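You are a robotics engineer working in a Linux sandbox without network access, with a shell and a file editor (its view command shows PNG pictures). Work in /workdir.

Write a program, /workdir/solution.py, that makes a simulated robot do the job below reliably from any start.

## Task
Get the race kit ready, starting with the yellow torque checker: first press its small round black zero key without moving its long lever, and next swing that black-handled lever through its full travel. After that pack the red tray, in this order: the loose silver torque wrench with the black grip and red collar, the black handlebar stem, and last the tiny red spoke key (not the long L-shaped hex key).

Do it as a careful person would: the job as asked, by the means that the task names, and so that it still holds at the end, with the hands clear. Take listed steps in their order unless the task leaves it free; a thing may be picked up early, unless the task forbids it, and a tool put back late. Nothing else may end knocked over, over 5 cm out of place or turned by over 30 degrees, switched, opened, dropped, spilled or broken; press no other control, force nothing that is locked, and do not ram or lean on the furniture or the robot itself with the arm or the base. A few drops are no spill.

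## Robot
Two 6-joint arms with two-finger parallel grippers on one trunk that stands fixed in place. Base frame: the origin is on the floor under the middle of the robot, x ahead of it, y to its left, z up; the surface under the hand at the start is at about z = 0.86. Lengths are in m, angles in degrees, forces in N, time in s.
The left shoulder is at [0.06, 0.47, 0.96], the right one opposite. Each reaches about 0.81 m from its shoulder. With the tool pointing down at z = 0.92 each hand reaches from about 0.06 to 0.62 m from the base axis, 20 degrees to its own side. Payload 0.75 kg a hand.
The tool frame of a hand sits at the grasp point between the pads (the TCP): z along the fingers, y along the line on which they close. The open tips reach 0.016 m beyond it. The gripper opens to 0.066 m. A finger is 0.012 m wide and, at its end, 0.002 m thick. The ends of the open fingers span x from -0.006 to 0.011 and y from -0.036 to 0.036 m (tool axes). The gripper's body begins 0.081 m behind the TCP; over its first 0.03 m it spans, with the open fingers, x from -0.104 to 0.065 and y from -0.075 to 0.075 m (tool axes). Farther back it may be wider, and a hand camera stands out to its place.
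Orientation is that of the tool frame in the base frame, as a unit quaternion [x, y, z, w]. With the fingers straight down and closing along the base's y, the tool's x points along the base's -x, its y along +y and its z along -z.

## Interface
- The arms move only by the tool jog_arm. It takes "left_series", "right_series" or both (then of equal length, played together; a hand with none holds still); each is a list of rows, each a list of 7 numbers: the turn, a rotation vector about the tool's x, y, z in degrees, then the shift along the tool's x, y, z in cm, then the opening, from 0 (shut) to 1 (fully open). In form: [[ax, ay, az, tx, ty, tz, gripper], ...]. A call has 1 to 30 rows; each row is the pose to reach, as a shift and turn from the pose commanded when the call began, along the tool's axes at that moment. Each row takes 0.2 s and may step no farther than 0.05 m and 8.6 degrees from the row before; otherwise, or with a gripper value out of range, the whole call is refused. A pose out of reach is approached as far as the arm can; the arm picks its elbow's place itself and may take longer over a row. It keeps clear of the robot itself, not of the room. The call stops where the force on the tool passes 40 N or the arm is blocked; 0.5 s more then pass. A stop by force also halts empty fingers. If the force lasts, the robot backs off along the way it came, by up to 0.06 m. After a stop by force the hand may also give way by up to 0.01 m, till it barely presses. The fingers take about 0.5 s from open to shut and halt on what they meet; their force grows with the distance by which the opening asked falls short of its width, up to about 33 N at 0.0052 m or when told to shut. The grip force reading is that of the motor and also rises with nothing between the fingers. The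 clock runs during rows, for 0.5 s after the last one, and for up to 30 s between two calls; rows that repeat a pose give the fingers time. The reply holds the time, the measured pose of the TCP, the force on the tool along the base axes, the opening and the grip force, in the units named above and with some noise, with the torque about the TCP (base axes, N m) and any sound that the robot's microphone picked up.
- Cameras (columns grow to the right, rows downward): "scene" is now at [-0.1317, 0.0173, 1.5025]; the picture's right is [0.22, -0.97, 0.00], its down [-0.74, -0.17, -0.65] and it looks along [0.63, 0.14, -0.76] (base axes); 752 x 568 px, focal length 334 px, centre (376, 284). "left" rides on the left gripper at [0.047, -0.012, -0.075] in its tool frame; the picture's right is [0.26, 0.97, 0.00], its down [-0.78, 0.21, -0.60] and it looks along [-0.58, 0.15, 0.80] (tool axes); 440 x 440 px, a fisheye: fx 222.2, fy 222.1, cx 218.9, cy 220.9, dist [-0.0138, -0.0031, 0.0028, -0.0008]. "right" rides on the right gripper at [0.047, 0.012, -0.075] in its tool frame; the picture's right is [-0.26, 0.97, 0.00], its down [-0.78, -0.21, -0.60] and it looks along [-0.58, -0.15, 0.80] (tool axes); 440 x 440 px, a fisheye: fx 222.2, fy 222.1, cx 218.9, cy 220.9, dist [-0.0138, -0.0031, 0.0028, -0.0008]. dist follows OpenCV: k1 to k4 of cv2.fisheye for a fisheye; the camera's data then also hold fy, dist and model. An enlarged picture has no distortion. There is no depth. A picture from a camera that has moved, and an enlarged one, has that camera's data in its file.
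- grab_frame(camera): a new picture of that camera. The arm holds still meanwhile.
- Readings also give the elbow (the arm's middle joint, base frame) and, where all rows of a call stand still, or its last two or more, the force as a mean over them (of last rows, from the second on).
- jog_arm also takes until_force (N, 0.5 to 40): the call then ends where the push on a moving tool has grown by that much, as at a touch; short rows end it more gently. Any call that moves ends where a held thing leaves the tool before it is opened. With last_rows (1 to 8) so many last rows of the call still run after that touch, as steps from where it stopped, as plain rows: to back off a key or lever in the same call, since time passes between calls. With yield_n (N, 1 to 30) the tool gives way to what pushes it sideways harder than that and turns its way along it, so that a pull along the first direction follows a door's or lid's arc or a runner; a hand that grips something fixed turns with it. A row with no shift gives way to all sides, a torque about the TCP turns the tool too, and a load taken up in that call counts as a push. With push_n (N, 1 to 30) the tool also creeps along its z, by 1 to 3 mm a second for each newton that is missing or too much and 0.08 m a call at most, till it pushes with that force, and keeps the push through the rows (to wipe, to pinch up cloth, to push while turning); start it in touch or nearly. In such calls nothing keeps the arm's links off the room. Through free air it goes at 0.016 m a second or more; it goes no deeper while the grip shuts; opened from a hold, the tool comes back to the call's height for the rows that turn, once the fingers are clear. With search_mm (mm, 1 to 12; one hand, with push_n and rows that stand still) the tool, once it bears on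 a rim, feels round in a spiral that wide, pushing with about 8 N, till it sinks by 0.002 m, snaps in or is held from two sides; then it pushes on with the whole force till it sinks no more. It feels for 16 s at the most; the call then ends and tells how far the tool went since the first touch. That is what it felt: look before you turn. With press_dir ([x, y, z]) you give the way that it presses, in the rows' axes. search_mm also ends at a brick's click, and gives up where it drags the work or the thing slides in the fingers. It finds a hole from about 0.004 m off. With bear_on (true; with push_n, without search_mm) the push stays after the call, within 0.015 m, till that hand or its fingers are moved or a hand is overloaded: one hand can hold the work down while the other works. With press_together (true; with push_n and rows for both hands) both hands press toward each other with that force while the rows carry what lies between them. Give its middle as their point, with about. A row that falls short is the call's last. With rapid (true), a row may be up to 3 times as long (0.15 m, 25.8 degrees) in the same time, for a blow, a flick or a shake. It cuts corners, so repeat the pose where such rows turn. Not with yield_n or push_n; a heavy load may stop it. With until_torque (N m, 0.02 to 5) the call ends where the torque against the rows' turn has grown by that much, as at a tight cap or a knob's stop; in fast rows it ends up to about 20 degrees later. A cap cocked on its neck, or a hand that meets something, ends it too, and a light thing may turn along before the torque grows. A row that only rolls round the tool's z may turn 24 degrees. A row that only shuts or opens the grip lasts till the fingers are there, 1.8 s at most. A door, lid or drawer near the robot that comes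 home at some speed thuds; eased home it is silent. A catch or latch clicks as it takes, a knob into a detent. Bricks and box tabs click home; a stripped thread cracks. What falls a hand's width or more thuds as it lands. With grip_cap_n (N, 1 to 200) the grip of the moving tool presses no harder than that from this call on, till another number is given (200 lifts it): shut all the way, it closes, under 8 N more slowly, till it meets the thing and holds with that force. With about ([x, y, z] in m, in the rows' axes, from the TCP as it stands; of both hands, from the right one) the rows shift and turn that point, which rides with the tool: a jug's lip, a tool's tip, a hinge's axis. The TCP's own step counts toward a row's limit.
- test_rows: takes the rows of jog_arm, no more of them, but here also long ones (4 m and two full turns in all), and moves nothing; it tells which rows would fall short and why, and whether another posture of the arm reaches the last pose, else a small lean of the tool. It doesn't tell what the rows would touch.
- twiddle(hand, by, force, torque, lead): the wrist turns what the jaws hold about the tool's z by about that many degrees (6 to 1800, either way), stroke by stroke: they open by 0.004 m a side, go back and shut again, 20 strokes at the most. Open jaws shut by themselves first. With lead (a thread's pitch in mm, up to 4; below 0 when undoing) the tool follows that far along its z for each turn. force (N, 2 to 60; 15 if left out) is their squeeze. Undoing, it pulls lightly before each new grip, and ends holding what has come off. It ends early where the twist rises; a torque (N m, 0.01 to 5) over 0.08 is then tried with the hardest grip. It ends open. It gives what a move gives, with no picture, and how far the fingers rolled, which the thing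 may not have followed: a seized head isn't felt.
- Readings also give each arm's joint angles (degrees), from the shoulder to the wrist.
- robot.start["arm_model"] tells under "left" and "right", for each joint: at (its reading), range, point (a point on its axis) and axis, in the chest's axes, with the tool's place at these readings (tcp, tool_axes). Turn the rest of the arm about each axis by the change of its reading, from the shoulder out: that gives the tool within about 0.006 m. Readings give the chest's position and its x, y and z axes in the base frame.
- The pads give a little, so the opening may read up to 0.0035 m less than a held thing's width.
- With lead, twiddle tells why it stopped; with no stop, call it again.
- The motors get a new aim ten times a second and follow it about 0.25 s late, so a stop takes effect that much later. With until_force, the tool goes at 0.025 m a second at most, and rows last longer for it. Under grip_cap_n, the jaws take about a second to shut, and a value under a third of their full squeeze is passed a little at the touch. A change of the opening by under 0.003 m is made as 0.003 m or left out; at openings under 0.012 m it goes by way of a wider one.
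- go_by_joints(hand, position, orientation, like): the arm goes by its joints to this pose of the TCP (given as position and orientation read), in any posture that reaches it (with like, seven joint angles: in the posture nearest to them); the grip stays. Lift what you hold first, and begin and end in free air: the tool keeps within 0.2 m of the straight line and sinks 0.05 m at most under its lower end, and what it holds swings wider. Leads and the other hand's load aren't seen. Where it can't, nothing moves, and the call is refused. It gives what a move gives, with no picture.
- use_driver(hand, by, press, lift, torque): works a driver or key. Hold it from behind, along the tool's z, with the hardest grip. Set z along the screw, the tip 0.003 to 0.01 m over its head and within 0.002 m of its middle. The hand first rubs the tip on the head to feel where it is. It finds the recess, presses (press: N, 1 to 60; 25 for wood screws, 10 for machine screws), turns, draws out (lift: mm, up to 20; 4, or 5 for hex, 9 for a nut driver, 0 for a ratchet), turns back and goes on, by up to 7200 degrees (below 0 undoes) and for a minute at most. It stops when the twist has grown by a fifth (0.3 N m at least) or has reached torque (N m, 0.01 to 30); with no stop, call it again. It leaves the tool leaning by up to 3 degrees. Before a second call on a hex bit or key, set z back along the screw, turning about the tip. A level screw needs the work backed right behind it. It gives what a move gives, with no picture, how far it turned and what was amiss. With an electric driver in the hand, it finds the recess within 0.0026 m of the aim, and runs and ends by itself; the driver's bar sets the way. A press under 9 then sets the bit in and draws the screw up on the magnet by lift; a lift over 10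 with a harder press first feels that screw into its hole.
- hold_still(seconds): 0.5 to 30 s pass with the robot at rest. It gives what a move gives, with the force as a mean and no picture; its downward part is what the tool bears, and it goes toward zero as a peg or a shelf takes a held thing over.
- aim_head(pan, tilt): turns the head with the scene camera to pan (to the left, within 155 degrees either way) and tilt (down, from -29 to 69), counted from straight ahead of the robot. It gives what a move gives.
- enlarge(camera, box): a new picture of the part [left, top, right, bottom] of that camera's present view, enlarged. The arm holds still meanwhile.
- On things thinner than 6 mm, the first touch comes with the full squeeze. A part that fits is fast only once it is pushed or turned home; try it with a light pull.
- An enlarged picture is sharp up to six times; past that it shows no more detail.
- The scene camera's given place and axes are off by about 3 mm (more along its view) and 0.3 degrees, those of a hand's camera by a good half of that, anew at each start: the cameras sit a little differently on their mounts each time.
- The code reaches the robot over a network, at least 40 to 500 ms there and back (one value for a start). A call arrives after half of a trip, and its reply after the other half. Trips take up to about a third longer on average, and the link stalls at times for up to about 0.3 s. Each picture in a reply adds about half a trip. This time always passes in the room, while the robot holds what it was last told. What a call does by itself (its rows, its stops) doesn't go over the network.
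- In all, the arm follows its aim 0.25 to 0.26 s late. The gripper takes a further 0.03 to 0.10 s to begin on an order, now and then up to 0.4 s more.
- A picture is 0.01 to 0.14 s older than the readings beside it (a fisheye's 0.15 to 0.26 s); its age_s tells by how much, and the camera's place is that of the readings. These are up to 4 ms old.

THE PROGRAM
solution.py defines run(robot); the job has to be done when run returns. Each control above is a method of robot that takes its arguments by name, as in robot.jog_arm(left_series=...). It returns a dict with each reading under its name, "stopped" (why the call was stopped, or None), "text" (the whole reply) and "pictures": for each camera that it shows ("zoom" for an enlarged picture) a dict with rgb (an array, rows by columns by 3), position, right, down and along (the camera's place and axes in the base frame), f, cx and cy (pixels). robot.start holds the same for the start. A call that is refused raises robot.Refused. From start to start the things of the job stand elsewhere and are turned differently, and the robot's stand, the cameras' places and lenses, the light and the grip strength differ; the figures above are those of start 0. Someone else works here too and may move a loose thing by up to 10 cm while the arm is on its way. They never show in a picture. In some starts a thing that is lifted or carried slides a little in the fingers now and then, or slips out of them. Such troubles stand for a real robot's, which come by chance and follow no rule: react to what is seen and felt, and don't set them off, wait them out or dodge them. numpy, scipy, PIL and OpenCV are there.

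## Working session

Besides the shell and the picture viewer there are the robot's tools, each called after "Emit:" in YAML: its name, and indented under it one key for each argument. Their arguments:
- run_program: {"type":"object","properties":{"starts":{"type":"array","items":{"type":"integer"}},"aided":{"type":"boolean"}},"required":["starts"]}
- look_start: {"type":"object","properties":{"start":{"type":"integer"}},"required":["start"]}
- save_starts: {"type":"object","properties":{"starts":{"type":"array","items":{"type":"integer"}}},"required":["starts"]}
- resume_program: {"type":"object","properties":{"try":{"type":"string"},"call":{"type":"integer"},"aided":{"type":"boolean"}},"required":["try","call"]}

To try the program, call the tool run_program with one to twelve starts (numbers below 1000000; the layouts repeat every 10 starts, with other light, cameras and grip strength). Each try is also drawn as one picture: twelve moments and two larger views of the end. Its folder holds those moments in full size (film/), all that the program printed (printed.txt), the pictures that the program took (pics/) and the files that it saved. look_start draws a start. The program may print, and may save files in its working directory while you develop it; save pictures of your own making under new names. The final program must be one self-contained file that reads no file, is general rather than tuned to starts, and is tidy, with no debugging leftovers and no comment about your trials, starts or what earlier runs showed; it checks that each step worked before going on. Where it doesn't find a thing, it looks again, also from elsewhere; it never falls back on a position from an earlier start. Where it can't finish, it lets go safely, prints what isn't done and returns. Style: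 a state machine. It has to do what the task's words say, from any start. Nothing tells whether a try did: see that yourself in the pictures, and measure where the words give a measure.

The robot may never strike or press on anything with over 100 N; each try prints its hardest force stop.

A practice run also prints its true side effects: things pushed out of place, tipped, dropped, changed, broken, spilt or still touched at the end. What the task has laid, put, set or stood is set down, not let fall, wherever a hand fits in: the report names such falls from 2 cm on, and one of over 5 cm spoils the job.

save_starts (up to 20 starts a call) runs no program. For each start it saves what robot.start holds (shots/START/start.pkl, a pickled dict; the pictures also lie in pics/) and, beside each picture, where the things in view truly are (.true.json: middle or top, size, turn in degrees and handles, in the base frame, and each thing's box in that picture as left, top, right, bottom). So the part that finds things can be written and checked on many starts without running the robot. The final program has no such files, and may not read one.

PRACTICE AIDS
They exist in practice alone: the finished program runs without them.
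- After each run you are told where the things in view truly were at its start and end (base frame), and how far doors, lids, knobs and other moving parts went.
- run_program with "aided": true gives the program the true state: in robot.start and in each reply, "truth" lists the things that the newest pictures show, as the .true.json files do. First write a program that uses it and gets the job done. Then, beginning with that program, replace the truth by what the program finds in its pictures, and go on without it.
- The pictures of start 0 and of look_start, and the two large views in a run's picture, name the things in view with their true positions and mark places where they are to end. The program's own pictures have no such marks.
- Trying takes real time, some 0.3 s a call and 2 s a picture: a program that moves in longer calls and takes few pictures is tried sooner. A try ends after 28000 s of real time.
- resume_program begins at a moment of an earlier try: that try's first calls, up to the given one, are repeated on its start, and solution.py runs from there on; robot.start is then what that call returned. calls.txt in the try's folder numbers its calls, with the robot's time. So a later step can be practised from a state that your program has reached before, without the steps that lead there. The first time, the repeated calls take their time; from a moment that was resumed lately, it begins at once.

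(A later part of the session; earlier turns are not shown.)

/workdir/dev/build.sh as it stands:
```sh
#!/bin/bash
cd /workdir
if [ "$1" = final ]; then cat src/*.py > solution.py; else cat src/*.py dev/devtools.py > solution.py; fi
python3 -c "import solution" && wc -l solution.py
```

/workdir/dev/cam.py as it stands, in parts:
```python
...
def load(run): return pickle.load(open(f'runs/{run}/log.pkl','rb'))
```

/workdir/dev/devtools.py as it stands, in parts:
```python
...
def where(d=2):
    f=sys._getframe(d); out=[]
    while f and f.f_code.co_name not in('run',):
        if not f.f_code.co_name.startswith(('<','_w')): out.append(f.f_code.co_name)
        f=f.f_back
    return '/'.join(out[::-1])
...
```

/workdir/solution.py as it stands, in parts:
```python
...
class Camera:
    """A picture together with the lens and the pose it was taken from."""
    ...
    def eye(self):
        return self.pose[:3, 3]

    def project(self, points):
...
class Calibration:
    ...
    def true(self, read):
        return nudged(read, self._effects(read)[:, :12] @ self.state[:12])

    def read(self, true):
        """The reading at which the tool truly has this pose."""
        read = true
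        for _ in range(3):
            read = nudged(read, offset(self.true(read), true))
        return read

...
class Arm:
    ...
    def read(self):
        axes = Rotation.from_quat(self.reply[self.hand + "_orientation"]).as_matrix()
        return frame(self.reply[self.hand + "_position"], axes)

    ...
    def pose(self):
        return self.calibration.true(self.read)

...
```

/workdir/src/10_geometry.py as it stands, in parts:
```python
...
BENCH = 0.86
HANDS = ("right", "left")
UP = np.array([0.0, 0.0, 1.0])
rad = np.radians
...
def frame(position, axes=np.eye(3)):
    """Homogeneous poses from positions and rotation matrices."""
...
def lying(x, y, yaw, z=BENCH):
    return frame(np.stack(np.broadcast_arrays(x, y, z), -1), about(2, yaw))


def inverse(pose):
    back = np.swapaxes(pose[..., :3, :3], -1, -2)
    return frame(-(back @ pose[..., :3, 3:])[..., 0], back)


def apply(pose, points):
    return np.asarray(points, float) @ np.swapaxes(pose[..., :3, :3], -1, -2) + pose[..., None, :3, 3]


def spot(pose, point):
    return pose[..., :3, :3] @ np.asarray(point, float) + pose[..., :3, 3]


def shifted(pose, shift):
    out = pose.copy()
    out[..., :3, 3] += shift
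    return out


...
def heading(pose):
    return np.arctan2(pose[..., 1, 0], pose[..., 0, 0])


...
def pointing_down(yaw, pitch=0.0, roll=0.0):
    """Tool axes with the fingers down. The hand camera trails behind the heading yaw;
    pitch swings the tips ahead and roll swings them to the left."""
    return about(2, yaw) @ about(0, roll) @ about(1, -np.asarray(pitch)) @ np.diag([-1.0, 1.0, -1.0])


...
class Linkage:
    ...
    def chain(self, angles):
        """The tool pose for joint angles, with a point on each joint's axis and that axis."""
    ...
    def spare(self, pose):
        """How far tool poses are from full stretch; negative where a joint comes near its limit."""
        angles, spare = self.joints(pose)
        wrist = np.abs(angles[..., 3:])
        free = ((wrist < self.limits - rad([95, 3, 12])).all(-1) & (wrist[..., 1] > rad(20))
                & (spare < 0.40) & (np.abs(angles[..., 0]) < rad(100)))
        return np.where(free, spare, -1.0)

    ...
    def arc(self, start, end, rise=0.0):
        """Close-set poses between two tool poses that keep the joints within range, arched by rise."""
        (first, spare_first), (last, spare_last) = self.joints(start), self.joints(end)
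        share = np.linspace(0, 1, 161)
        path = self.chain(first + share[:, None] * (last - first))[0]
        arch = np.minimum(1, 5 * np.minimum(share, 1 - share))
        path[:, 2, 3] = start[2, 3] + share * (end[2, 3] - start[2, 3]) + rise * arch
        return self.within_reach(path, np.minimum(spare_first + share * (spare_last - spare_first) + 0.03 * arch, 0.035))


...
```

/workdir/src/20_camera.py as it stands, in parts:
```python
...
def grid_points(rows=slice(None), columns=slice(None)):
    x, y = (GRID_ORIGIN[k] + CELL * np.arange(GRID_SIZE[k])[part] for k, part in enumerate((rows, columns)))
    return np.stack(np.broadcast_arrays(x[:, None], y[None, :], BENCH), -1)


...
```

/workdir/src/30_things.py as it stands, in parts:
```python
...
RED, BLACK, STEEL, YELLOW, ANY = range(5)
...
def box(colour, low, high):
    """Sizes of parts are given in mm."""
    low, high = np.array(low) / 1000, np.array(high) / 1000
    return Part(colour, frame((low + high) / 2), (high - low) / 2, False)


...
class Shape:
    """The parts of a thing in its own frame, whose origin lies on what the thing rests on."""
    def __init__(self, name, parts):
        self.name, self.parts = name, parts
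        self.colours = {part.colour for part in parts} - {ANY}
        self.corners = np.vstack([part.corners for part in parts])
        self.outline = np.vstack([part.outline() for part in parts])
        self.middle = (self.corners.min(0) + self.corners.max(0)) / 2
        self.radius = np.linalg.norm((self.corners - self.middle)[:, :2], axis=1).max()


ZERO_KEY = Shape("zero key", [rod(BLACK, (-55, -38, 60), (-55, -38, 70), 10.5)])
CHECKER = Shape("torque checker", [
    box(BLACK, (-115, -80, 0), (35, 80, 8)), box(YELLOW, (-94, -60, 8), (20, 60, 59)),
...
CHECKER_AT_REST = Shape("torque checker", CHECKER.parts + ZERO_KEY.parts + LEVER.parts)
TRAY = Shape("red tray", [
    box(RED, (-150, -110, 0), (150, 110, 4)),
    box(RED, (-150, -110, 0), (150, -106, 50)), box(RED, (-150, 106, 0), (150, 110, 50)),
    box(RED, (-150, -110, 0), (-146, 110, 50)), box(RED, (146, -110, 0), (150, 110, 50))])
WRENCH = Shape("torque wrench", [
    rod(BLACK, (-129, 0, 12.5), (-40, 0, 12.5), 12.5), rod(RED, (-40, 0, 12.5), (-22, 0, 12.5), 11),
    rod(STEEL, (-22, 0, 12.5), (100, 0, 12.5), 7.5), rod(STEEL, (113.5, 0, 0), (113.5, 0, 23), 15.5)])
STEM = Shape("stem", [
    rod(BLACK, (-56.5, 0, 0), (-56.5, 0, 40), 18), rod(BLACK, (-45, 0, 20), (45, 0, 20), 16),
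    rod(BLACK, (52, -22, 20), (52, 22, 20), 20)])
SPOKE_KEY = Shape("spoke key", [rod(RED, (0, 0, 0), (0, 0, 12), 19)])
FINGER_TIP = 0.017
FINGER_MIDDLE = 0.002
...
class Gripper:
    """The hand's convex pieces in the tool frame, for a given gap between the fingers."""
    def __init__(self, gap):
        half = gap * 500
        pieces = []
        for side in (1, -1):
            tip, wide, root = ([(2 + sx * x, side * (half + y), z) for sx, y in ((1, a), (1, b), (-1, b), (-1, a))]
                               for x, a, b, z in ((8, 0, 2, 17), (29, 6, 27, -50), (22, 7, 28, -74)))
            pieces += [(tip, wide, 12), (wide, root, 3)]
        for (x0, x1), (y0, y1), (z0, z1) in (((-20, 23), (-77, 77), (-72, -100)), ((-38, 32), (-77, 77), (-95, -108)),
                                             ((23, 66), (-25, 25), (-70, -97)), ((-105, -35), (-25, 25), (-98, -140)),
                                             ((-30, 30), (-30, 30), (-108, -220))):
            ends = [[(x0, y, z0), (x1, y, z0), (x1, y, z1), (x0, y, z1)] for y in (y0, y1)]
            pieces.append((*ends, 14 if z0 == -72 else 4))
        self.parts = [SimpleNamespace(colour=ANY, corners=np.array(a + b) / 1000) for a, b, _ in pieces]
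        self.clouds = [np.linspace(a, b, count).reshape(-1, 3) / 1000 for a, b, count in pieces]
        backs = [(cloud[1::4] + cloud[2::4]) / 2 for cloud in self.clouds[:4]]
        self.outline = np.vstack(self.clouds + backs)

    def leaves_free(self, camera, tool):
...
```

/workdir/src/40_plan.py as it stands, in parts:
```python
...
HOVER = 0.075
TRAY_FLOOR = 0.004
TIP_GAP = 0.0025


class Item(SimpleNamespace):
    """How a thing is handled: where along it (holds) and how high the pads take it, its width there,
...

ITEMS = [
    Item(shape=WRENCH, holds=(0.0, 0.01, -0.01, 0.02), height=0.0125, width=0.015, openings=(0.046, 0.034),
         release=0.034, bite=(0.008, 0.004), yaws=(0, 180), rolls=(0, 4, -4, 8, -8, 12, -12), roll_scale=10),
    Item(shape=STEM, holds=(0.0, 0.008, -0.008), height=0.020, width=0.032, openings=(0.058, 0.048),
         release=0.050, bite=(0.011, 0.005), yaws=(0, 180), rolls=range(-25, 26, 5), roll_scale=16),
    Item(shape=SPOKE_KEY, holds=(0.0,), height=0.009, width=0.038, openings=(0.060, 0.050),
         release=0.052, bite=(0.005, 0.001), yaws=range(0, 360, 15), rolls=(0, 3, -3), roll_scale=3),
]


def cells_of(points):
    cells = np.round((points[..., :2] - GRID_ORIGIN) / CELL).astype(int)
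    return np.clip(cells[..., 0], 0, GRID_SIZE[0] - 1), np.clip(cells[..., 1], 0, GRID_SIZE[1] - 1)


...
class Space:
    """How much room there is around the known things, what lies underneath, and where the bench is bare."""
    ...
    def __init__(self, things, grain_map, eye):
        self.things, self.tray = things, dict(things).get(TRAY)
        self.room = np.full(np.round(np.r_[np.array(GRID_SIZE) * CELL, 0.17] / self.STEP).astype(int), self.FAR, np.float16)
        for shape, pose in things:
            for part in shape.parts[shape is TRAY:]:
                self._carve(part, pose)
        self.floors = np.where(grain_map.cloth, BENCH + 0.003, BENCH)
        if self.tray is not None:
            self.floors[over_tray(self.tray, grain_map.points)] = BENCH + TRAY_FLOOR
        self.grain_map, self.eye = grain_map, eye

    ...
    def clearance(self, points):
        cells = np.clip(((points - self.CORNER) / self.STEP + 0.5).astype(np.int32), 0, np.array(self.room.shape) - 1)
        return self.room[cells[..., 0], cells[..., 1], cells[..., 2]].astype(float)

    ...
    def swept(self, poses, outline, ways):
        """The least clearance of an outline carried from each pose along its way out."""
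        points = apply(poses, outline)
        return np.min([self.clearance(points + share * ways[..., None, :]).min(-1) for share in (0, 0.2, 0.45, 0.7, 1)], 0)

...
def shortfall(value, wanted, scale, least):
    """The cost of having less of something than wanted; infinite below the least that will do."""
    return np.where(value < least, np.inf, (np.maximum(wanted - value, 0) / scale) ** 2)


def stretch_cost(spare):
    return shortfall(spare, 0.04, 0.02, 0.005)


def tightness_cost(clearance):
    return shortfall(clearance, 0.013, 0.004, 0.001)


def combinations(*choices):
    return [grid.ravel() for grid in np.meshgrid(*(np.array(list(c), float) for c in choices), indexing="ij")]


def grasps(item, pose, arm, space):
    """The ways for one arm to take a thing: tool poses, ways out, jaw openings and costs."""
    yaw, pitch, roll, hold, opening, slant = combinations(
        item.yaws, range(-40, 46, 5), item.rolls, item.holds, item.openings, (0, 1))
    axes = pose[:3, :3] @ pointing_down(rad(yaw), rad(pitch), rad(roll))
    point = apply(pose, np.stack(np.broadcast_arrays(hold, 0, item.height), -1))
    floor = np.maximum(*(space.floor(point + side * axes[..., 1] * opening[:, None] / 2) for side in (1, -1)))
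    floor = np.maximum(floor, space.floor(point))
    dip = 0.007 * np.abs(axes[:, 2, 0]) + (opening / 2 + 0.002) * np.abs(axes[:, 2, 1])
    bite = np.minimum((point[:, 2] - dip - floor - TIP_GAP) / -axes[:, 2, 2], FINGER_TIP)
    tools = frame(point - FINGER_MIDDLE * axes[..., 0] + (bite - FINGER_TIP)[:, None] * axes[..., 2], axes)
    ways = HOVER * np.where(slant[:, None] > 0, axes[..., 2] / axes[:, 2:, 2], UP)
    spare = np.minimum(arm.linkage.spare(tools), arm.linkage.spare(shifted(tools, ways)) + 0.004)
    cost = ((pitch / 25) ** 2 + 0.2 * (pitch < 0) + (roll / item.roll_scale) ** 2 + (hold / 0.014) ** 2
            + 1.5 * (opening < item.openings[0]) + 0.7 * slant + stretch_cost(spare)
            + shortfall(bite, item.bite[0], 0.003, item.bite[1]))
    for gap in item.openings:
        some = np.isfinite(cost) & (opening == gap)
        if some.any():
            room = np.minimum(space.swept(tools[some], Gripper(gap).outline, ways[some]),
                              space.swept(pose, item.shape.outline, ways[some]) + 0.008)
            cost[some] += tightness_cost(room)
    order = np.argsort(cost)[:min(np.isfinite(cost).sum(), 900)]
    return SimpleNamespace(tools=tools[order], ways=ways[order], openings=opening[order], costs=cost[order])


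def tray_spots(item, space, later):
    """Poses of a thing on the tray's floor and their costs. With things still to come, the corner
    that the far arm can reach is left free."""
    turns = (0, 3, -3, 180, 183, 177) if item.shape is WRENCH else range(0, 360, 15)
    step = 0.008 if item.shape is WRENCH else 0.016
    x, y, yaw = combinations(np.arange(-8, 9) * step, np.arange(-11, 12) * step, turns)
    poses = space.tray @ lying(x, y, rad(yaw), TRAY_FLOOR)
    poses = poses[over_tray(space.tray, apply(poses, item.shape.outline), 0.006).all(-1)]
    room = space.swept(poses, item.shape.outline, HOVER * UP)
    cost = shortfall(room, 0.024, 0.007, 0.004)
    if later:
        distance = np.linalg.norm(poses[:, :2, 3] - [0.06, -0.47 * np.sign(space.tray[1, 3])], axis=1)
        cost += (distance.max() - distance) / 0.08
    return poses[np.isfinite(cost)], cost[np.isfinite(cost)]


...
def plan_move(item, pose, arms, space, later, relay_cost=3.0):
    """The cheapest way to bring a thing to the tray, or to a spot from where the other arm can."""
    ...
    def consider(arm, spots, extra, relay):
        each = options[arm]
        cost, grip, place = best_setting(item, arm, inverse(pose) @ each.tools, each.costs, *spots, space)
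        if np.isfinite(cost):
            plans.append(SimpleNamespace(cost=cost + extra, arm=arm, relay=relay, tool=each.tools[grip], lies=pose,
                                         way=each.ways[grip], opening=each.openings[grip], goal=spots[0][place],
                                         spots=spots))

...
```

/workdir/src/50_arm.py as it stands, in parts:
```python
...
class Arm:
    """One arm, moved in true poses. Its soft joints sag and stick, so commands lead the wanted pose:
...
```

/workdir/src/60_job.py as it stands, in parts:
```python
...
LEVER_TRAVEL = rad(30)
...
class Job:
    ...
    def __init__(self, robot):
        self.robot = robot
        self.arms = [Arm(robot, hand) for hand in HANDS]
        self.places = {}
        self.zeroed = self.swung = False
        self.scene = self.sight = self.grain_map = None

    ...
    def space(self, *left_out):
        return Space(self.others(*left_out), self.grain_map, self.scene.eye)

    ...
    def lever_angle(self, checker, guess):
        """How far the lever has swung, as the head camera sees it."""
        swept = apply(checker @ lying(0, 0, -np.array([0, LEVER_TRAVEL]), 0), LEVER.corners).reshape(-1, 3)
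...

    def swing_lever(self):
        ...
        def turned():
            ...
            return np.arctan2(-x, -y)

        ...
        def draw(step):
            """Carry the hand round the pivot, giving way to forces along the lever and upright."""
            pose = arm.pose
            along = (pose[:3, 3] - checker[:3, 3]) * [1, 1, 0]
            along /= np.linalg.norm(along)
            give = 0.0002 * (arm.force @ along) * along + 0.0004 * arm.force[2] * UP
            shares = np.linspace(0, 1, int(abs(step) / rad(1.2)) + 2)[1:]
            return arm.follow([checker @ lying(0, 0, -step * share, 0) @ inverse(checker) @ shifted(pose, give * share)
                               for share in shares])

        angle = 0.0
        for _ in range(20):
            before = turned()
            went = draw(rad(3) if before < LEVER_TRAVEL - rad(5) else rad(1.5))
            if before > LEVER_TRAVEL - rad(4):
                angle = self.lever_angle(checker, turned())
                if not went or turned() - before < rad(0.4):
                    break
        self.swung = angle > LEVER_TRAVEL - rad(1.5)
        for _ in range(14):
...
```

View /workdir/runs/007_start4/film.png

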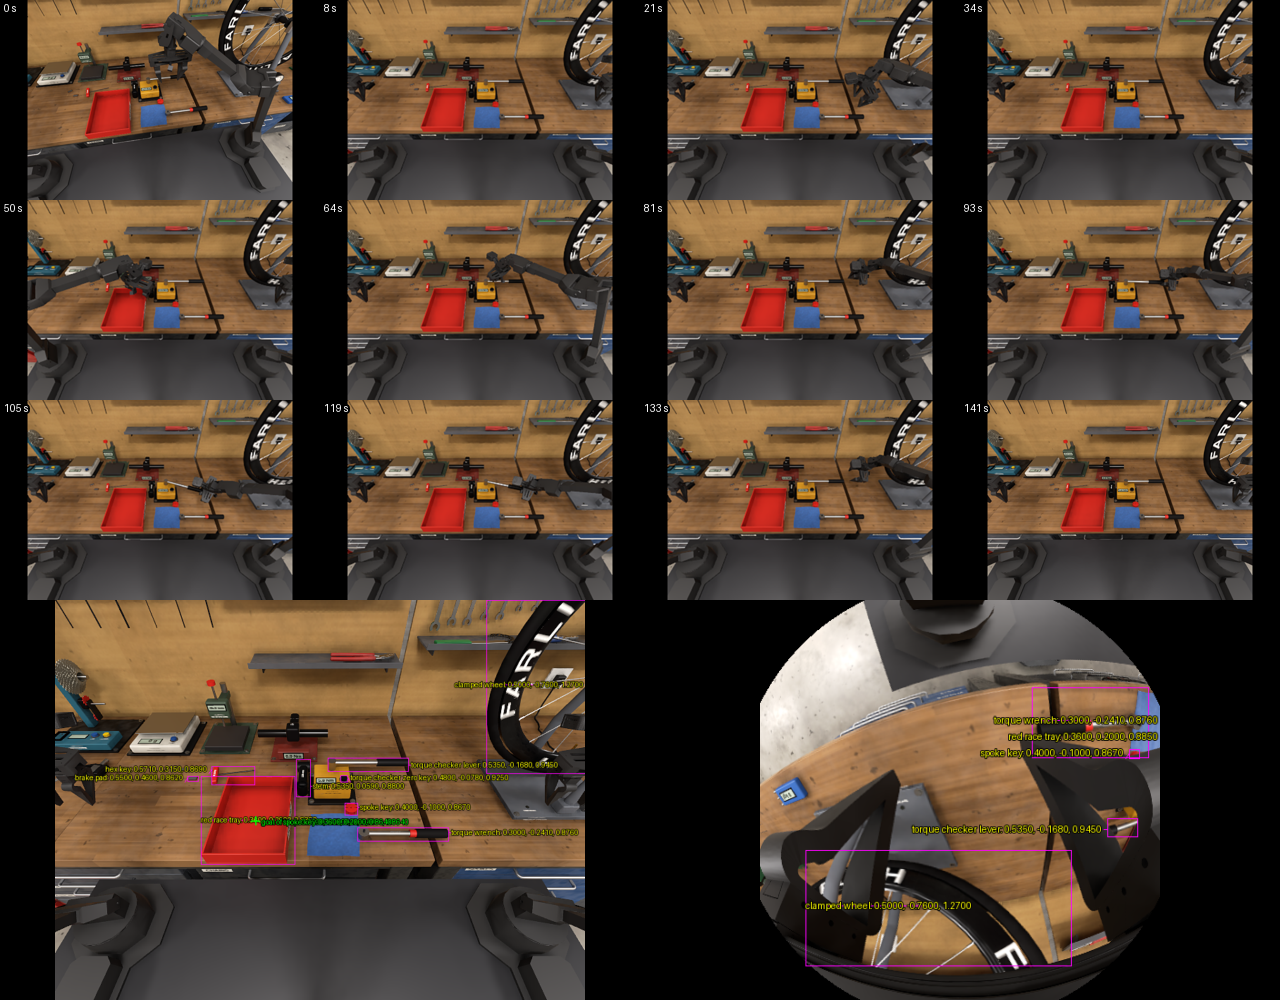

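```bash
cd /workdir; ls runs/007_start4/pics | tr '\n' ' '; python3 - <<'E'
import cv2,numpy as np
a=cv2.imread('runs/007_start4/pics/003_scene.png') if __import__('os').path.exists('runs/007_start4/pics/003_scene.png') else None
a=cv2.imread('runs/007_start4/film/01_8s.png'); print(a.shape)
import glob
L=sorted(glob.glob('runs/007_start4/pics/*left.png')); R=sorted(glob.glob('runs/007_start4/pics/*right.png'))
ims=[cv2.resize(a[150:330,220:460],(800,600),interpolation=cv2.INTER_CUBIC)]+[cv2.resize(cv2.imread(f),(600,600)) for f in (L[-1],R[-2])]
cv2.imwrite('view/a.png',np.hstack(ims))
E
```

```text
000_left.json 000_left.png 000_right.json 000_right.png 000_scene.json 000_scene.png 002_scene.json 002_scene.png 006_zoom.json 006_zoom.png 007_zoom.json 007_zoom.png 008_zoom.json 008_zoom.png 012_right.json 012_right.png 016_right.json 016_right.png 020_right.json 020_right.png 025_left.json 025_left.png 029_left.json 029_left.png 033_left.json 033_left.png 040_right.json 040_right.png 056_right.json 056_right.png 077_zoom.json 077_zoom.png 080_zoom.json 080_zoom.png 082_zoom.json 082_zoom.png (400, 640, 3)
```

View /workdir/view/a.png

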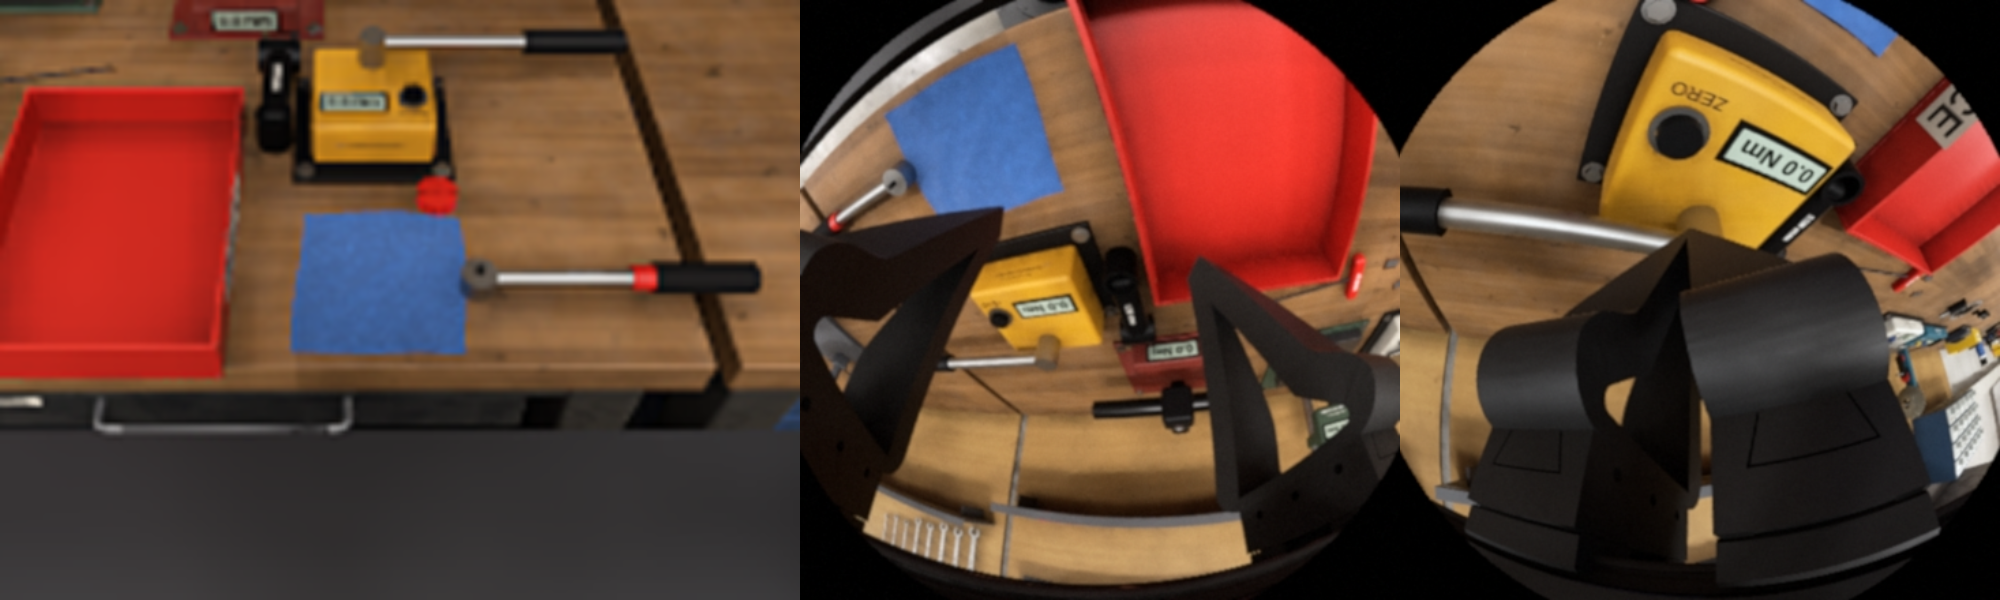

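```bash
cd /workdir; cat > dev/lib.py <<'E'
import sys,json,glob,os; sys.path.insert(0,'/workdir')
from solution import *
def pic(f):
    d=json.load(open(f[:-4]+'.json')); d['rgb']=cv2.imread(f)[...,::-1].copy(); return Camera(d)
def ray(c,uv):
    from scipy.optimize import least_squares
    f=lambda a: c.project(c.eye+c.pose[:3,:3]@np.r_[np.sin(np.hypot(*a))*a/(np.hypot(*a)+1e-12),np.cos(np.hypot(*a))])-uv
    a=least_squares(f,(np.array(uv)-c.centre)/c.focal*.8+1e-4).x
    return c.pose[:3,:3]@np.r_[np.sin(np.hypot(*a))*a/np.hypot(*a),np.cos(np.hypot(*a))]
def tri(*obs):
    A=0;b=0
    for c,uv in obs:
        d=ray(c,uv); P=np.eye(3)-np.outer(d,d); A=A+P; b=b+P@c.eye
    return np.linalg.solve(A,b)
def tr(s):
    T={}
    for c in('scene','left','right'):
        for t in json.load(open(f'shots/{s%10}/pics/000_{c}.true.json'))['things']: T[t['name']]=t
    return T
E
python3 - <<'E'
import sys; sys.path.insert(0,'dev')
from lib import *
a=pic('start0/pics/000_scene.png'); b=pic('runs/007_start4/pics/033_left.png')
print(tri((a,(417,186)),(b,(277,299)))*1e3, tri((a,(461,192)),(b,(217,301)))*1e3)
E
python3 - <<'E'
s=open('src/60_job.py').read()
a=s.index("        angle = 0.0\n")
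b=s.index("        self.swung = ")
s=s[:a]+'''        for _ in range(12):
            if turned() < LEVER_TRAVEL - rad(5):
                draw(rad(3))
        angle = self.lever_angle(checker, turned())
        for _ in range(8):
            before = angle
            draw(np.clip(LEVER_TRAVEL + rad(0.2) - angle, rad(0.6), rad(1.5)))
            angle = self.lever_angle(checker, turned())
            if angle > LEVER_TRAVEL - rad(0.2) or LEVER_TRAVEL - rad(1) < angle < before + rad(0.2):
                break
'''+s[b:]
open('src/60_job.py','w').write(s)
s=open('src/10_geometry.py').read()
s=s.replace('''        """Close-set poses between two tool poses that keep the joints within range, arched by rise."""''','''        """Close-set poses between two tool poses that keep the joints within range, arched by rise.
        The arm swings about its base mostly while it is drawn in."""''')
s=s.replace('''        path = self.chain(first + share[:, None] * (last - first))[0]
''','''        shares = np.tile(share[:, None], 6)
        shares[:, 0] += np.clip((spare_first - spare_last) / 0.05, -1, 1) * share * (1 - share)
        path = self.chain(first + shares * (last - first))[0]
''')
open('src/10_geometry.py','w').write(s)
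E
```

```text
[726.8  98.6 942.9] [726.5 -33.9 942.9]
```

```bash
cd /workdir; python3 - <<'E'
s=open('src/40_plan.py').read()
s=s.replace('''TIP_GAP = 0.0025
''','''TIP_GAP = 0.0025
BEHIND_CHECKER = Shape("back of the bench", [box(ANY, (105, -100, 0), (300, 600, 40)), box(ANY, (165, -100, 0), (300, 600, 200))])
FAR_CORNERS = Shape("far corners", [box(ANY, (470, 450, 80), (800, 700, 300)), box(ANY, (470, -700, 80), (800, -450, 300))])
''')
s=s.replace('''        for shape, pose in things:
            for part in shape.parts[shape is TRAY:]:''','''        kept_clear = [(BEHIND_CHECKER, dict(things)[CHECKER_AT_REST]), (FAR_CORNERS, lying(0, 0, 0))]
        for shape, pose in things + kept_clear:
            for part in shape.parts[shape is TRAY:]:''')
s=s.replace('''    for gap in item.openings:
        some = np.isfinite(cost) & (opening == gap)
        if some.any():
            room = np.minimum(space.swept(tools[some], Gripper(gap).outline, ways[some]),
                              space.swept(pose, item.shape.outline, ways[some]) + 0.008)
            cost[some] += tightness_cost(room)
''','''    for gap in item.openings:
        some, hand = np.isfinite(cost) & (opening == gap), Gripper(gap)
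        if some.any():
            body = apply(tools[some], hand.body)
            room = np.min([space.swept(tools[some], hand.outline, ways[some]),
                           space.swept(pose, item.shape.outline, ways[some]) + 0.008,
                           item.shape.distance(apply(inverse(pose), body)).min(-1) - 0.004,
                           body[..., 2].min(-1) - BENCH - 0.008], 0)
            cost[some] += tightness_cost(room)
''')
s=s.replace("return shortfall(spare, 0.04, 0.02, 0.005)","return shortfall(spare, 0.06, 0.03, 0.006)")
open('src/40_plan.py','w').write(s)
s=open('src/30_things.py').read()
s=s.replace('''        self.radius = np.linalg.norm((self.corners - self.middle)[:, :2], axis=1).max()
''','''        self.radius = np.linalg.norm((self.corners - self.middle)[:, :2], axis=1).max()

    def distance(self, points):
        return np.min([part.distance(points) for part in self.parts], 0)
''')
s=s.replace('''        self.outline = np.vstack(self.clouds + backs)
''','''        self.outline, self.body = np.vstack(self.clouds + backs), np.vstack(self.clouds[4:8])
''')
open('src/30_things.py','w').write(s)
E
dev/build.sh; cat > dev/p1.py <<'E'
from lib import *
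class R: pass
def world(L):
    T=tr(L); r=R(); r.start=pickle.load(open(f'shots/{L}/start.pkl','rb')); arms=[Arm(r,h) for h in HANDS]
    pv=T['torque checker lever']['pivot']; P={CHECKER_AT_REST:lying(pv[0],pv[1],0)}
    for sh,n in((TRAY,'red race tray'),(WRENCH,'torque wrench'),(STEM,'stem'),(SPOKE_KEY,'spoke key')):
        P[sh]=lying(*T[n]['centre'][:2],rad(T[n]['yaw']))
    return arms,P,T
def fake(P,T):
    g=R(); g.points=grid_points(); c=np.array(T['microfibre cloth']['centre']); pv=P[CHECKER_AT_REST][:3,3]
    g.cloth=(np.abs(g.points[...,:2]-c[:2])<.076).all(-1)
    g.bare=(g.points[...,0]>pv[0]-.325)&(g.points[...,0]<pv[0]+.1)&(np.abs(g.points[...,1]-pv[1]+.35)>.01)
    eye=np.array([-.128,0,1.505]); b=g.bare.astype(np.uint8)
    for sh,p in P.items():
        for part in sh.parts:
            rays=apply(p,part.corners)-eye; flat=eye+rays*(BENCH-eye[2])/rays[:,2:]
            cv2.fillConvexPoly(b,cv2.convexHull(np.stack(cells_of(flat)[::-1],-1).astype(np.int32)),0)
    g.bare=b>0; return g,eye
def ang(t):
    z=t[:3,2]; return 'tilt%.0f roll%.0f'%(np.degrees(np.arccos(-z[2])),np.degrees(np.arcsin(t[2,1])))
if __name__=='__main__':
  for L in map(int,sys.argv[1:]):
    arms,P,T=world(L)
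    for i,item in enumerate(ITEMS):
        for k in range(3):
            t0=time.time(); g,eye=fake(P,T); sp=Space([(s,p) for s,p in P.items() if s is not item.shape],g,eye)
            pl=plan_move(item,P[item.shape],arms,sp,ITEMS[i+1:])
            if pl is None: print(L,item.shape.name,'NO PLAN'); break
            a=pl.arm; put=pl.goal@inverse(pl.lies)@pl.tool
            print(L,item.shape.name[-6:],a.hand[0],'relay' if pl.relay else 'tray ','cost %.1f'%pl.cost,ang(pl.tool),'open %.0f'%(pl.opening*1e3),'spare %.0f/%.0f -> %.0f/%.0f'%tuple(1e3*a.linkage.spare(x) for x in(pl.tool,shifted(pl.tool,pl.way),put,shifted(put,HOVER*UP))),
              'room %.0f -> %.0f'%(1e3*sp.swept(pl.tool,Gripper(pl.opening).outline,pl.way),1e3*sp.swept(put,Gripper(item.release).outline,HOVER*UP)),'goal',(pl.goal[:2,3]*1e3).round(),'%.0f'%np.degrees(heading(pl.goal)),'slant' if pl.way[0] else '','%.1fs'%(time.time()-t0))
            P[item.shape]=pl.goal
            if not pl.relay: break
E
cd dev; sed -i "s#sys.path.insert(0,'/workdir')#sys.path.insert(0,'/workdir'); os.chdir('/workdir')#" lib.py; python3 p1.py 0 1 2 3 4 5 6 7 8 9
```

```text
1324 solution.py
0 wrench r relay cost 5.7 tilt0 roll0 open 46 spare 166/140 -> 123/99 room 44 -> 45 goal [280. -60.] -90  1.1s
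0 wrench l tray  cost 2.4 tilt15 roll0 open 46 spare 67/46 -> 253/221 room 45 -> 19 goal [360. 248.] 0  0.8s
0 stem l tray  cost 9.3 tilt27 roll10 open 48 spare 16/10 -> 222/195 room 8 -> 18 goal [408. 184.] 180 slant 0.9s
0 ke key l tray  cost 3.4 tilt30 roll0 open 60 spare 43/26 -> 155/133 room 10 -> 18 goal [264. 184.] 45  1.2s
1 wrench l tray  cost 5.0 tilt35 roll0 open 46 spare 47/31 -> 112/93 room 45 -> 18 goal [360. 248.] -3  1.0s
1 stem l tray  cost 13.3 tilt16 roll15 open 48 spare 9/6 -> 96/73 room 4 -> 26 goal [408. 184.] 180 slant 0.8s
1 ke key r relay cost 3.6 tilt0 roll0 open 60 spare 146/121 -> 85/63 room 41 -> 45 goal [280. -15.] -60  1.4s
1 ke key l tray  cost 0.0 tilt5 roll0 open 60 spare 75/53 -> 221/191 room 45 -> 28 goal [280. 168.] 0  1.1s
2 wrench r relay cost 6.0 tilt0 roll0 open 46 spare 194/166 -> 104/81 room 45 -> 45 goal [325. -60.] -90  0.9s
2 wrench l tray  cost 2.8 tilt20 roll0 open 46 spare 63/43 -> 229/199 room 45 -> 20 goal [410. 248.] 3  0.7s
2 stem NO PLAN
2 ke key r relay cost 3.9 tilt10 roll0 open 60 spare 78/56 -> 82/59 room 13 -> 43 goal [325.   0.] -45  1.4s
2 ke key l tray  cost 0.1 tilt5 roll0 open 60 spare 69/47 -> 122/98 room 38 -> 25 goal [410. 168.] -135  1.2s
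3 wrench l tray  cost 5.2 tilt35 roll0 open 46 spare 43/27 -> 306/276 room 45 -> 18 goal [360. 248.] -177  1.1s
3 stem l tray  cost 13.3 tilt16 roll15 open 48 spare 9/6 -> 179/152 room 4 -> 17 goal [408. 184.] 0 slant 0.9s
3 ke key r tray  cost 8.9 tilt40 roll0 open 60 spare 206/186 -> 41/26 room 5 -> 13 goal [280. 184.] -60  1.0s
4 wrench r relay cost 5.7 tilt0 roll0 open 46 spare 252/220 -> 124/100 room 45 -> 45 goal [280. -60.] 90  1.0s
4 wrench l tray  cost 2.4 tilt15 roll0 open 46 spare 67/46 -> 251/219 room 45 -> 22 goal [360. 248.] -177  0.8s
4 stem l tray  cost 13.3 tilt16 roll15 open 48 spare 9/6 -> 179/152 room 4 -> 17 goal [408. 184.] 0 slant 0.9s
4 ke key r relay cost 5.1 tilt0 roll0 open 60 spare 88/66 -> 87/64 room 10 -> 45 goal [280. -15.] -45  1.3s
4 ke key l tray  cost 0.0 tilt5 roll0 open 60 spare 75/53 -> 215/185 room 45 -> 19 goal [280. 168.] -120  1.1s
5 wrench r relay cost 6.0 tilt0 roll0 open 46 spare 222/193 -> 149/123 room 45 -> 45 goal [280. -90.] -90  0.9s
5 wrench l tray  cost 2.5 tilt20 roll0 open 46 spare 57/37 -> 220/192 room 45 -> 17 goal [376. 209.] -89  0.8s
5 stem l tray  cost 7.9 tilt25 roll20 open 48 spare 54/34 -> 238/208 room 10 -> 17 goal [311. 256.] 106  0.9s
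5 ke key r tray  cost 3.3 tilt35 roll0 open 60 spare 90/73 -> 51/34 room 15 -> 15 goal [297. 143.] -44  1.3s
6 wrench r relay cost 5.7 tilt0 roll0 open 46 spare 162/136 -> 127/103 room 44 -> 45 goal [280. -60.] -90  1.1s
6 wrench l tray  cost 2.4 tilt15 roll0 open 46 spare 67/46 -> 174/148 room 45 -> 17 goal [360. 248.] -177  0.8s
6 stem l tray  cost 13.3 tilt16 roll15 open 48 spare 9/6 -> 179/152 room 4 -> 17 goal [408. 184.] 0 slant 0.9s
6 ke key l tray  cost 1.1 tilt25 roll0 open 60 spare 75/56 -> 168/144 room 13 -> 16 goal [280. 152.] 75  0.9s
7 wrench r relay cost 5.9 tilt0 roll0 open 46 spare 198/170 -> 127/103 room 17 -> 45 goal [280. -60.] -90  0.9s
7 wrench l tray  cost 2.4 tilt15 roll0 open 46 spare 67/46 -> 173/146 room 45 -> 19 goal [360. 248.] 180  0.8s
7 stem l tray  cost 13.3 tilt16 roll15 open 48 spare 9/6 -> 97/74 room 4 -> 23 goal [408. 184.] 180 slant 0.9s
7 ke key r relay cost 3.6 tilt0 roll0 open 60 spare 143/119 -> 88/65 room 34 -> 45 goal [280. -15.] -45  1.2s
7 ke key l tray  cost 0.0 tilt5 roll0 open 60 spare 75/53 -> 187/159 room 45 -> 19 goal [280. 152.] 105  1.2s
8 wrench r tray  cost 6.4 tilt35 roll0 open 46 spare 276/249 -> 38/21 room 45 -> 19 goal [342. 145.] 89  0.8s
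8 stem l tray  cost 4.1 tilt35 roll5 open 58 spare 43/26 -> 75/57 room 13 -> 22 goal [412. 195.] -103  0.7s
8 ke key r tray  cost 4.0 tilt25 roll0 open 60 spare 148/126 -> 34/15 room 23 -> 13 goal [401.  67.] 47  1.0s
9 wrench r relay cost 5.2 tilt0 roll0 open 46 spare 196/168 -> 98/75 room 45 -> 45 goal [280. -30.] 90  1.1s
9 wrench l tray  cost 1.8 tilt10 roll0 open 46 spare 77/55 -> 220/190 room 45 -> 21 goal [344. 289.] 1  0.9s
9 stem l tray  cost 5.4 tilt16 roll-5 open 48 spare 41/40 -> 228/198 room 9 -> 21 goal [396. 228.] -176 slant 0.9s
9 ke key r relay cost 5.9 tilt6 roll-3 open 60 spare 99/76 -> 87/65 room 9 -> 45 goal [280.   0.] -120  1.3s
9 ke key l tray  cost 0.0 tilt0 roll0 open 60 spare 75/53 -> 254/221 room 45 -> 17 goal [253. 202.] -56  1.0s
```

```bash
cd /workdir/dev; cat > p2.py <<'E'
from p1 import *
for L in (1,2):
    arms,P,T=world(L); a=arms[1]; pose=P[STEM]
    things=[(s,p) for s,p in P.items() if s in(CHECKER_AT_REST,TRAY)]
    for yaw0 in(0,180):
      for cam in(0,):
        yaw,pitch,roll,hold,hz=combinations([yaw0],range(-50,51,4),range(-36,37,4),np.arange(-.06,.041,.01),(.020,.026,.032))
        axes=pose[:3,:3]@pointing_down(rad(yaw),rad(pitch),rad(roll))
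        point=apply(pose,np.stack(np.broadcast_arrays(hold,0,.02),-1))
        bite=np.where(hz==.02,.011,np.where(hz==.026,.006,.002))
        tools=frame(point-FINGER_MIDDLE*axes[...,0]+(bite-FINGER_TIP)[:,None]*axes[...,2],axes)
        sp=a.linkage.spare(tools); ok=sp>.012
        G=Gripper(.046); cl=[apply(tools[ok],c) for c in (np.vstack(G.clouds[:4]),G.clouds[4],G.clouds[5],G.clouds[6],G.clouds[7])]
        D=np.array([[s.distance(apply(inverse(p),c)).min(-1) for c in cl] for s,p in things+[(STEM,pose)]]); D[2,0]=1
        room=D.min((0,1))
        for h in np.unique(hold):
            for b in (.011,.006):
              m=np.where((hold[ok]==h)&(bite[ok]==b),np.minimum(room,sp[ok]/3),-1); k=m.argmax()
              if m[k]>0.002: print(L,'yaw',yaw0,'hold %.0f bite %.0f pitch %d roll %d spare %.0f room %.1f'%(h*1e3,b*1e3,pitch[ok][k],roll[ok][k],sp[ok][k]*1e3,room[k]*1e3),np.unravel_index(D[...,k].argmin(),D.shape[:2]))
E
python3 p2.py | sed 's/np.int64//g'
```

```text
1 yaw 0 hold 0 bite 11 pitch -6 roll -36 spare 22 room 2.0 ((1), (0))
1 yaw 0 hold 0 bite 6 pitch -6 roll -36 spare 23 room 2.5 ((1), (0))
1 yaw 0 hold 10 bite 11 pitch -2 roll -36 spare 26 room 8.0 ((1), (0))
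1 yaw 0 hold 10 bite 6 pitch -2 roll -36 spare 27 room 8.1 ((1), (0))
1 yaw 0 hold 20 bite 11 pitch 6 roll -32 spare 35 room 10.3 ((1), (0))
1 yaw 0 hold 20 bite 6 pitch 2 roll -36 spare 31 room 13.9 ((1), (0))
1 yaw 0 hold 30 bite 11 pitch 10 roll -32 spare 38 room 12.0 ((0), (0))
1 yaw 0 hold 30 bite 6 pitch 10 roll -32 spare 39 room 14.3 ((0), (0))
1 yaw 0 hold 40 bite 11 pitch 14 roll -32 spare 41 room 13.0 ((1), (2))
1 yaw 0 hold 40 bite 6 pitch 18 roll -28 spare 46 room 14.7 ((0), (0))
1 yaw 180 hold 0 bite 11 pitch 10 roll 36 spare 13 room 6.2 ((1), (0))
1 yaw 180 hold 0 bite 6 pitch 10 roll 36 spare 13 room 7.0 ((1), (0))
1 yaw 180 hold 10 bite 11 pitch 2 roll 36 spare 30 room 7.5 ((1), (2))
1 yaw 180 hold 10 bite 6 pitch 2 roll 36 spare 30 room 8.1 ((1), (0))
1 yaw 180 hold 20 bite 11 pitch -6 roll 32 spare 38 room 10.3 ((1), (0))
1 yaw 180 hold 20 bite 6 pitch -6 roll 28 spare 31 room 9.8 ((1), (0))
1 yaw 180 hold 30 bite 11 pitch -14 roll 28 spare 44 room 11.7 ((0), (0))
1 yaw 180 hold 30 bite 6 pitch -14 roll 24 spare 37 room 12.1 ((1), (0))
1 yaw 180 hold 40 bite 11 pitch -14 roll 28 spare 36 room 11.7 ((0), (0))
1 yaw 180 hold 40 bite 6 pitch -18 roll 24 spare 40 room 13.0 ((0), (0))
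2 yaw 0 hold 20 bite 11 pitch 14 roll -36 spare 23 room 3.3 ((1), (0))
2 yaw 0 hold 20 bite 6 pitch 10 roll -36 spare 13 room 5.0 ((1), (2))
2 yaw 0 hold 30 bite 11 pitch 22 roll -28 spare 22 room 5.9 ((1), (0))
2 yaw 0 hold 30 bite 6 pitch 18 roll -32 spare 21 room 7.2 ((1), (2))
2 yaw 0 hold 40 bite 11 pitch 18 roll -36 spare 17 room 5.1 ((1), (2))
2 yaw 0 hold 40 bite 6 pitch 26 roll -28 spare 26 room 6.2 ((1), (3))
2 yaw 180 hold 20 bite 11 pitch -10 roll 36 spare 15 room 6.7 ((1), (0))
2 yaw 180 hold 20 bite 6 pitch -10 roll 36 spare 16 room 5.8 ((1), (0))
2 yaw 180 hold 30 bite 11 pitch -18 roll 32 spare 22 room 9.0 ((1), (1))
2 yaw 180 hold 30 bite 6 pitch -18 roll 32 spare 24 room 8.2 ((1), (0))
2 yaw 180 hold 40 bite 11 pitch -26 roll 28 spare 27 room 7.4 ((1), (4))
2 yaw 180 hold 40 bite 6 pitch -26 roll 28 spare 29 room 8.8 ((1), (1))
```

```bash
cd /workdir; python3 - <<'E'
s=open('src/40_plan.py').read()
a=s.index("ITEMS = [")
b=s.index("def cells_of")
s=s[:a]+'''ITEMS = [
    Item(shape=WRENCH, holds=(0.0, 0.01, -0.008, 0.02), height=0.0125, width=0.015, openings=(0.046, 0.034),
         release=0.034, bite=(0.008, 0.004), yaws=(0, 180), rolls=range(-20, 21, 4), roll_scale=14),
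    Item(shape=STEM, holds=(0.004, -0.004, -0.012, 0.012, 0.018), height=0.020, width=0.032, openings=(0.058, 0.049, 0.043),
         release=0.048, bite=(0.010, 0.004), yaws=(0, 180), rolls=range(-36, 37, 4), roll_scale=22),
    Item(shape=SPOKE_KEY, holds=(0.0,), height=0.009, width=0.038, openings=(0.060, 0.050),
         release=0.052, bite=(0.005, 0.001), yaws=range(0, 360, 15), rolls=(0, 3, -3), roll_scale=3),
]


'''+s[b:]
a=s.index("def grasps(")
b=s.index("def tray_spots(")
s=s[:a]+'''def grasps(item, pose, arm, space):
    """The ways for one arm to take a thing: tool poses, ways in and out, jaw openings and costs."""
    yaw, pitch, roll, hold, opening = combinations(item.yaws, range(-44, 45, 4), item.rolls, item.holds, item.openings)
    axes = pose[:3, :3] @ pointing_down(rad(yaw), rad(pitch), rad(roll))
    point = apply(pose, np.stack(np.broadcast_arrays(hold, 0, item.height), -1))
    floor = np.max([space.floor(point + side * axes[..., 1] * opening[:, None] / 2) for side in (1, 0, -1)], 0)
    dip = 0.007 * np.abs(axes[:, 2, 0]) + (opening / 2 + 0.002) * np.abs(axes[:, 2, 1])
    bite = np.minimum((point[:, 2] - dip - floor - TIP_GAP) / -axes[:, 2, 2], FINGER_TIP)
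    tools = frame(point - FINGER_MIDDLE * axes[..., 0] + (bite - FINGER_TIP)[:, None] * axes[..., 2], axes)
    ways_in = HOVER * axes[..., 2] / axes[:, 2:, 2]
    cost = ((pitch / 25) ** 2 + 0.2 * (pitch < 0) + (roll / item.roll_scale) ** 2 + ((hold - item.holds[0]) / 0.014) ** 2
            + (item.openings[0] - opening) / 0.007 + shortfall(bite, item.bite[0], 0.003, item.bite[1])
            + stretch_cost(np.minimum(arm.linkage.spare(tools), arm.linkage.spare(shifted(tools, ways_in)) + 0.004)))
    for gap in item.openings:
        some, hand = np.isfinite(cost) & (opening == gap), Gripper(gap)
        if some.any():
            body = apply(tools[some], hand.body)
            cost[some] += tightness_cost(np.min([space.swept(tools[some], hand.outline, ways_in[some]),
                                                 item.shape.distance(apply(inverse(pose), body)).min(-1) - 0.004,
                                                 body[..., 2].min(-1) - BENCH - 0.008], 0))
    best = np.argsort(cost)[:min(np.isfinite(cost).sum(), 900)]
    tools, ways_in, along = tools[best], ways_in[best], pose[:3, 0]
    ways_out = np.array([HOVER * UP + 0 * ways_in, HOVER * UP + np.outer(ways_in @ along, along), (HOVER * UP + ways_in) / 2, ways_in])
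    leaving = np.array([0.4 * k + shortfall(arm.linkage.spare(shifted(tools, ways)), 0.025, 0.012, -0.004)
                        + tightness_cost(np.minimum(space.swept(tools, Gripper(item.width).outline, ways),
                                                    space.swept(pose, item.shape.outline, ways) + 0.003) + 0.006)
                        for k, ways in enumerate(ways_out)]).reshape(len(ways_out), -1)
    return SimpleNamespace(tools=tools, ways_in=ways_in, ways_out=ways_out[leaving.argmin(0), np.arange(len(best))],
                           openings=opening[best], costs=cost[best] + leaving.min(0))


'''+s[b:]
s=s.replace('''                                         way=each.ways[grip], opening=each.openings[grip], goal=spots[0][place],
                                         spots=spots))''','''                                         way_in=each.ways_in[grip], way_out=each.ways_out[grip],
                                         opening=each.openings[grip], goal=spots[0][place]))''')
s=s.replace("return shortfall(clearance, 0.013, 0.004, 0.001)","return shortfall(clearance, 0.013, 0.004, -0.002)")
s=s.replace('''        points = apply(poses, outline)
        return np.min([self.clearance(points + share * ways[..., None, :]).min(-1) for share in (0, 0.2, 0.45, 0.7, 1)], 0)''','''        points = apply(poses, outline)
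        return np.min([self.clearance(points + share * ways[..., None, :]).min(-1) for share in (0, 0.2, 0.45, 0.7, 1)], 0)''')
open('src/40_plan.py','w').write(s)
s=open('dev/p1.py').read()
s=s.replace("shifted(pl.tool,pl.way),put","shifted(pl.tool,pl.way_out),put").replace("Gripper(pl.opening).outline,pl.way)","Gripper(pl.opening).outline,pl.way_in)").replace("'slant' if pl.way[0] else ''","'out',(pl.way_out[:2]*1e3).round(),'tcp',(spot(inverse(pl.lies),pl.tool[:3,3])*1e3).round()")
open('dev/p1.py','w').write(s)
E
dev/build.sh; cd dev; python3 p1.py 0 1 2 5 8 9 | grep -v "key"
```

```text
1326 solution.py
0 wrench r relay cost 5.7 tilt0 roll0 open 46 spare 166/140 -> 127/103 room 44 -> 45 goal [280. -60.] 90 out [0. 0.] tcp [-2.  0. 19.] 1.2s
0 wrench l tray  cost 2.1 tilt12 roll0 open 46 spare 57/36 -> 181/154 room 45 -> 20 goal [360. 248.] 0 out [0. 0.] tcp [ 0.  0. 22.] 1.0s
0 stem l tray  cost 8.9 tilt35 roll16 open 43 spare 23/33 -> 256/229 room 10 -> 15 goal [408. 184.] 180 out [-10.  48.] tcp [ 2. -2. 25.] 1.2s
1 wrench l tray  cost 4.4 tilt36 roll0 open 46 spare 41/25 -> 119/100 room 41 -> 16 goal [360. 248.] -3 out [0. 0.] tcp [ 4.  0. 22.] 1.0s
1 stem l tray  cost 10.7 tilt24 roll24 open 49 spare 18/21 -> 85/64 room 10 -> 18 goal [408. 184.] 180 out [-6. 33.] tcp [15.  4. 29.] 1.1s
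2 wrench r relay cost 6.0 tilt0 roll0 open 46 spare 191/164 -> 104/81 room 45 -> 45 goal [325. -60.] 90 out [0. 0.] tcp [-2.  0. 19.] 1.0s
2 wrench l tray  cost 2.4 tilt16 roll0 open 46 spare 51/30 -> 221/191 room 45 -> 17 goal [410. 248.] 177 out [0. 0.] tcp [ 1.  0. 23.] 0.9s
2 stem l tray  cost 19.9 tilt29 roll16 open 58 spare 22/29 -> 184/159 room 0 -> 25 goal [458. 168.] 0 out [-35.   0.] tcp [ 6.  2. 28.] 1.0s
5 wrench r relay cost 6.0 tilt0 roll0 open 46 spare 222/193 -> 149/123 room 45 -> 45 goal [280. -90.] -90 out [0. 0.] tcp [-2.  0. 19.] 1.0s
5 wrench l tray  cost 2.1 tilt16 roll0 open 46 spare 44/24 -> 209/181 room 45 -> 17 goal [376. 209.] -92 out [0. 0.] tcp [-1.  0. 23.] 1.0s
5 stem l tray  cost 5.9 tilt23 roll20 open 49 spare 43/23 -> 270/238 room 10 -> 18 goal [311. 256.] 91 out [0. 0.] tcp [ 0.  3. 28.] 1.1s
8 wrench r tray  cost 6.3 tilt36 roll0 open 46 spare 276/250 -> 39/23 room 45 -> 19 goal [342. 145.] 89 out [0. 0.] tcp [-12.   0.  22.] 1.0s
8 stem l tray  cost 3.2 tilt36 roll4 open 58 spare 40/24 -> 69/51 room 12 -> 18 goal [428. 196.] -103 out [0. 0.] tcp [ 4.  0. 24.] 1.0s
9 wrench r relay cost 5.2 tilt0 roll0 open 46 spare 197/169 -> 98/75 room 45 -> 45 goal [280. -30.] -90 out [0. 0.] tcp [-2.  0. 19.] 1.3s
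9 wrench l tray  cost 1.7 tilt8 roll0 open 46 spare 70/49 -> 268/234 room 45 -> 20 goal [344. 289.] 1 out [0. 0.] tcp [ 1.  0. 22.] 1.1s
9 stem l tray  cost 4.4 tilt16 roll-4 open 49 spare 45/25 -> 231/201 room 9 -> 21 goal [396. 228.] -176 out [0. 0.] tcp [11. -0. 23.] 1.4s
```

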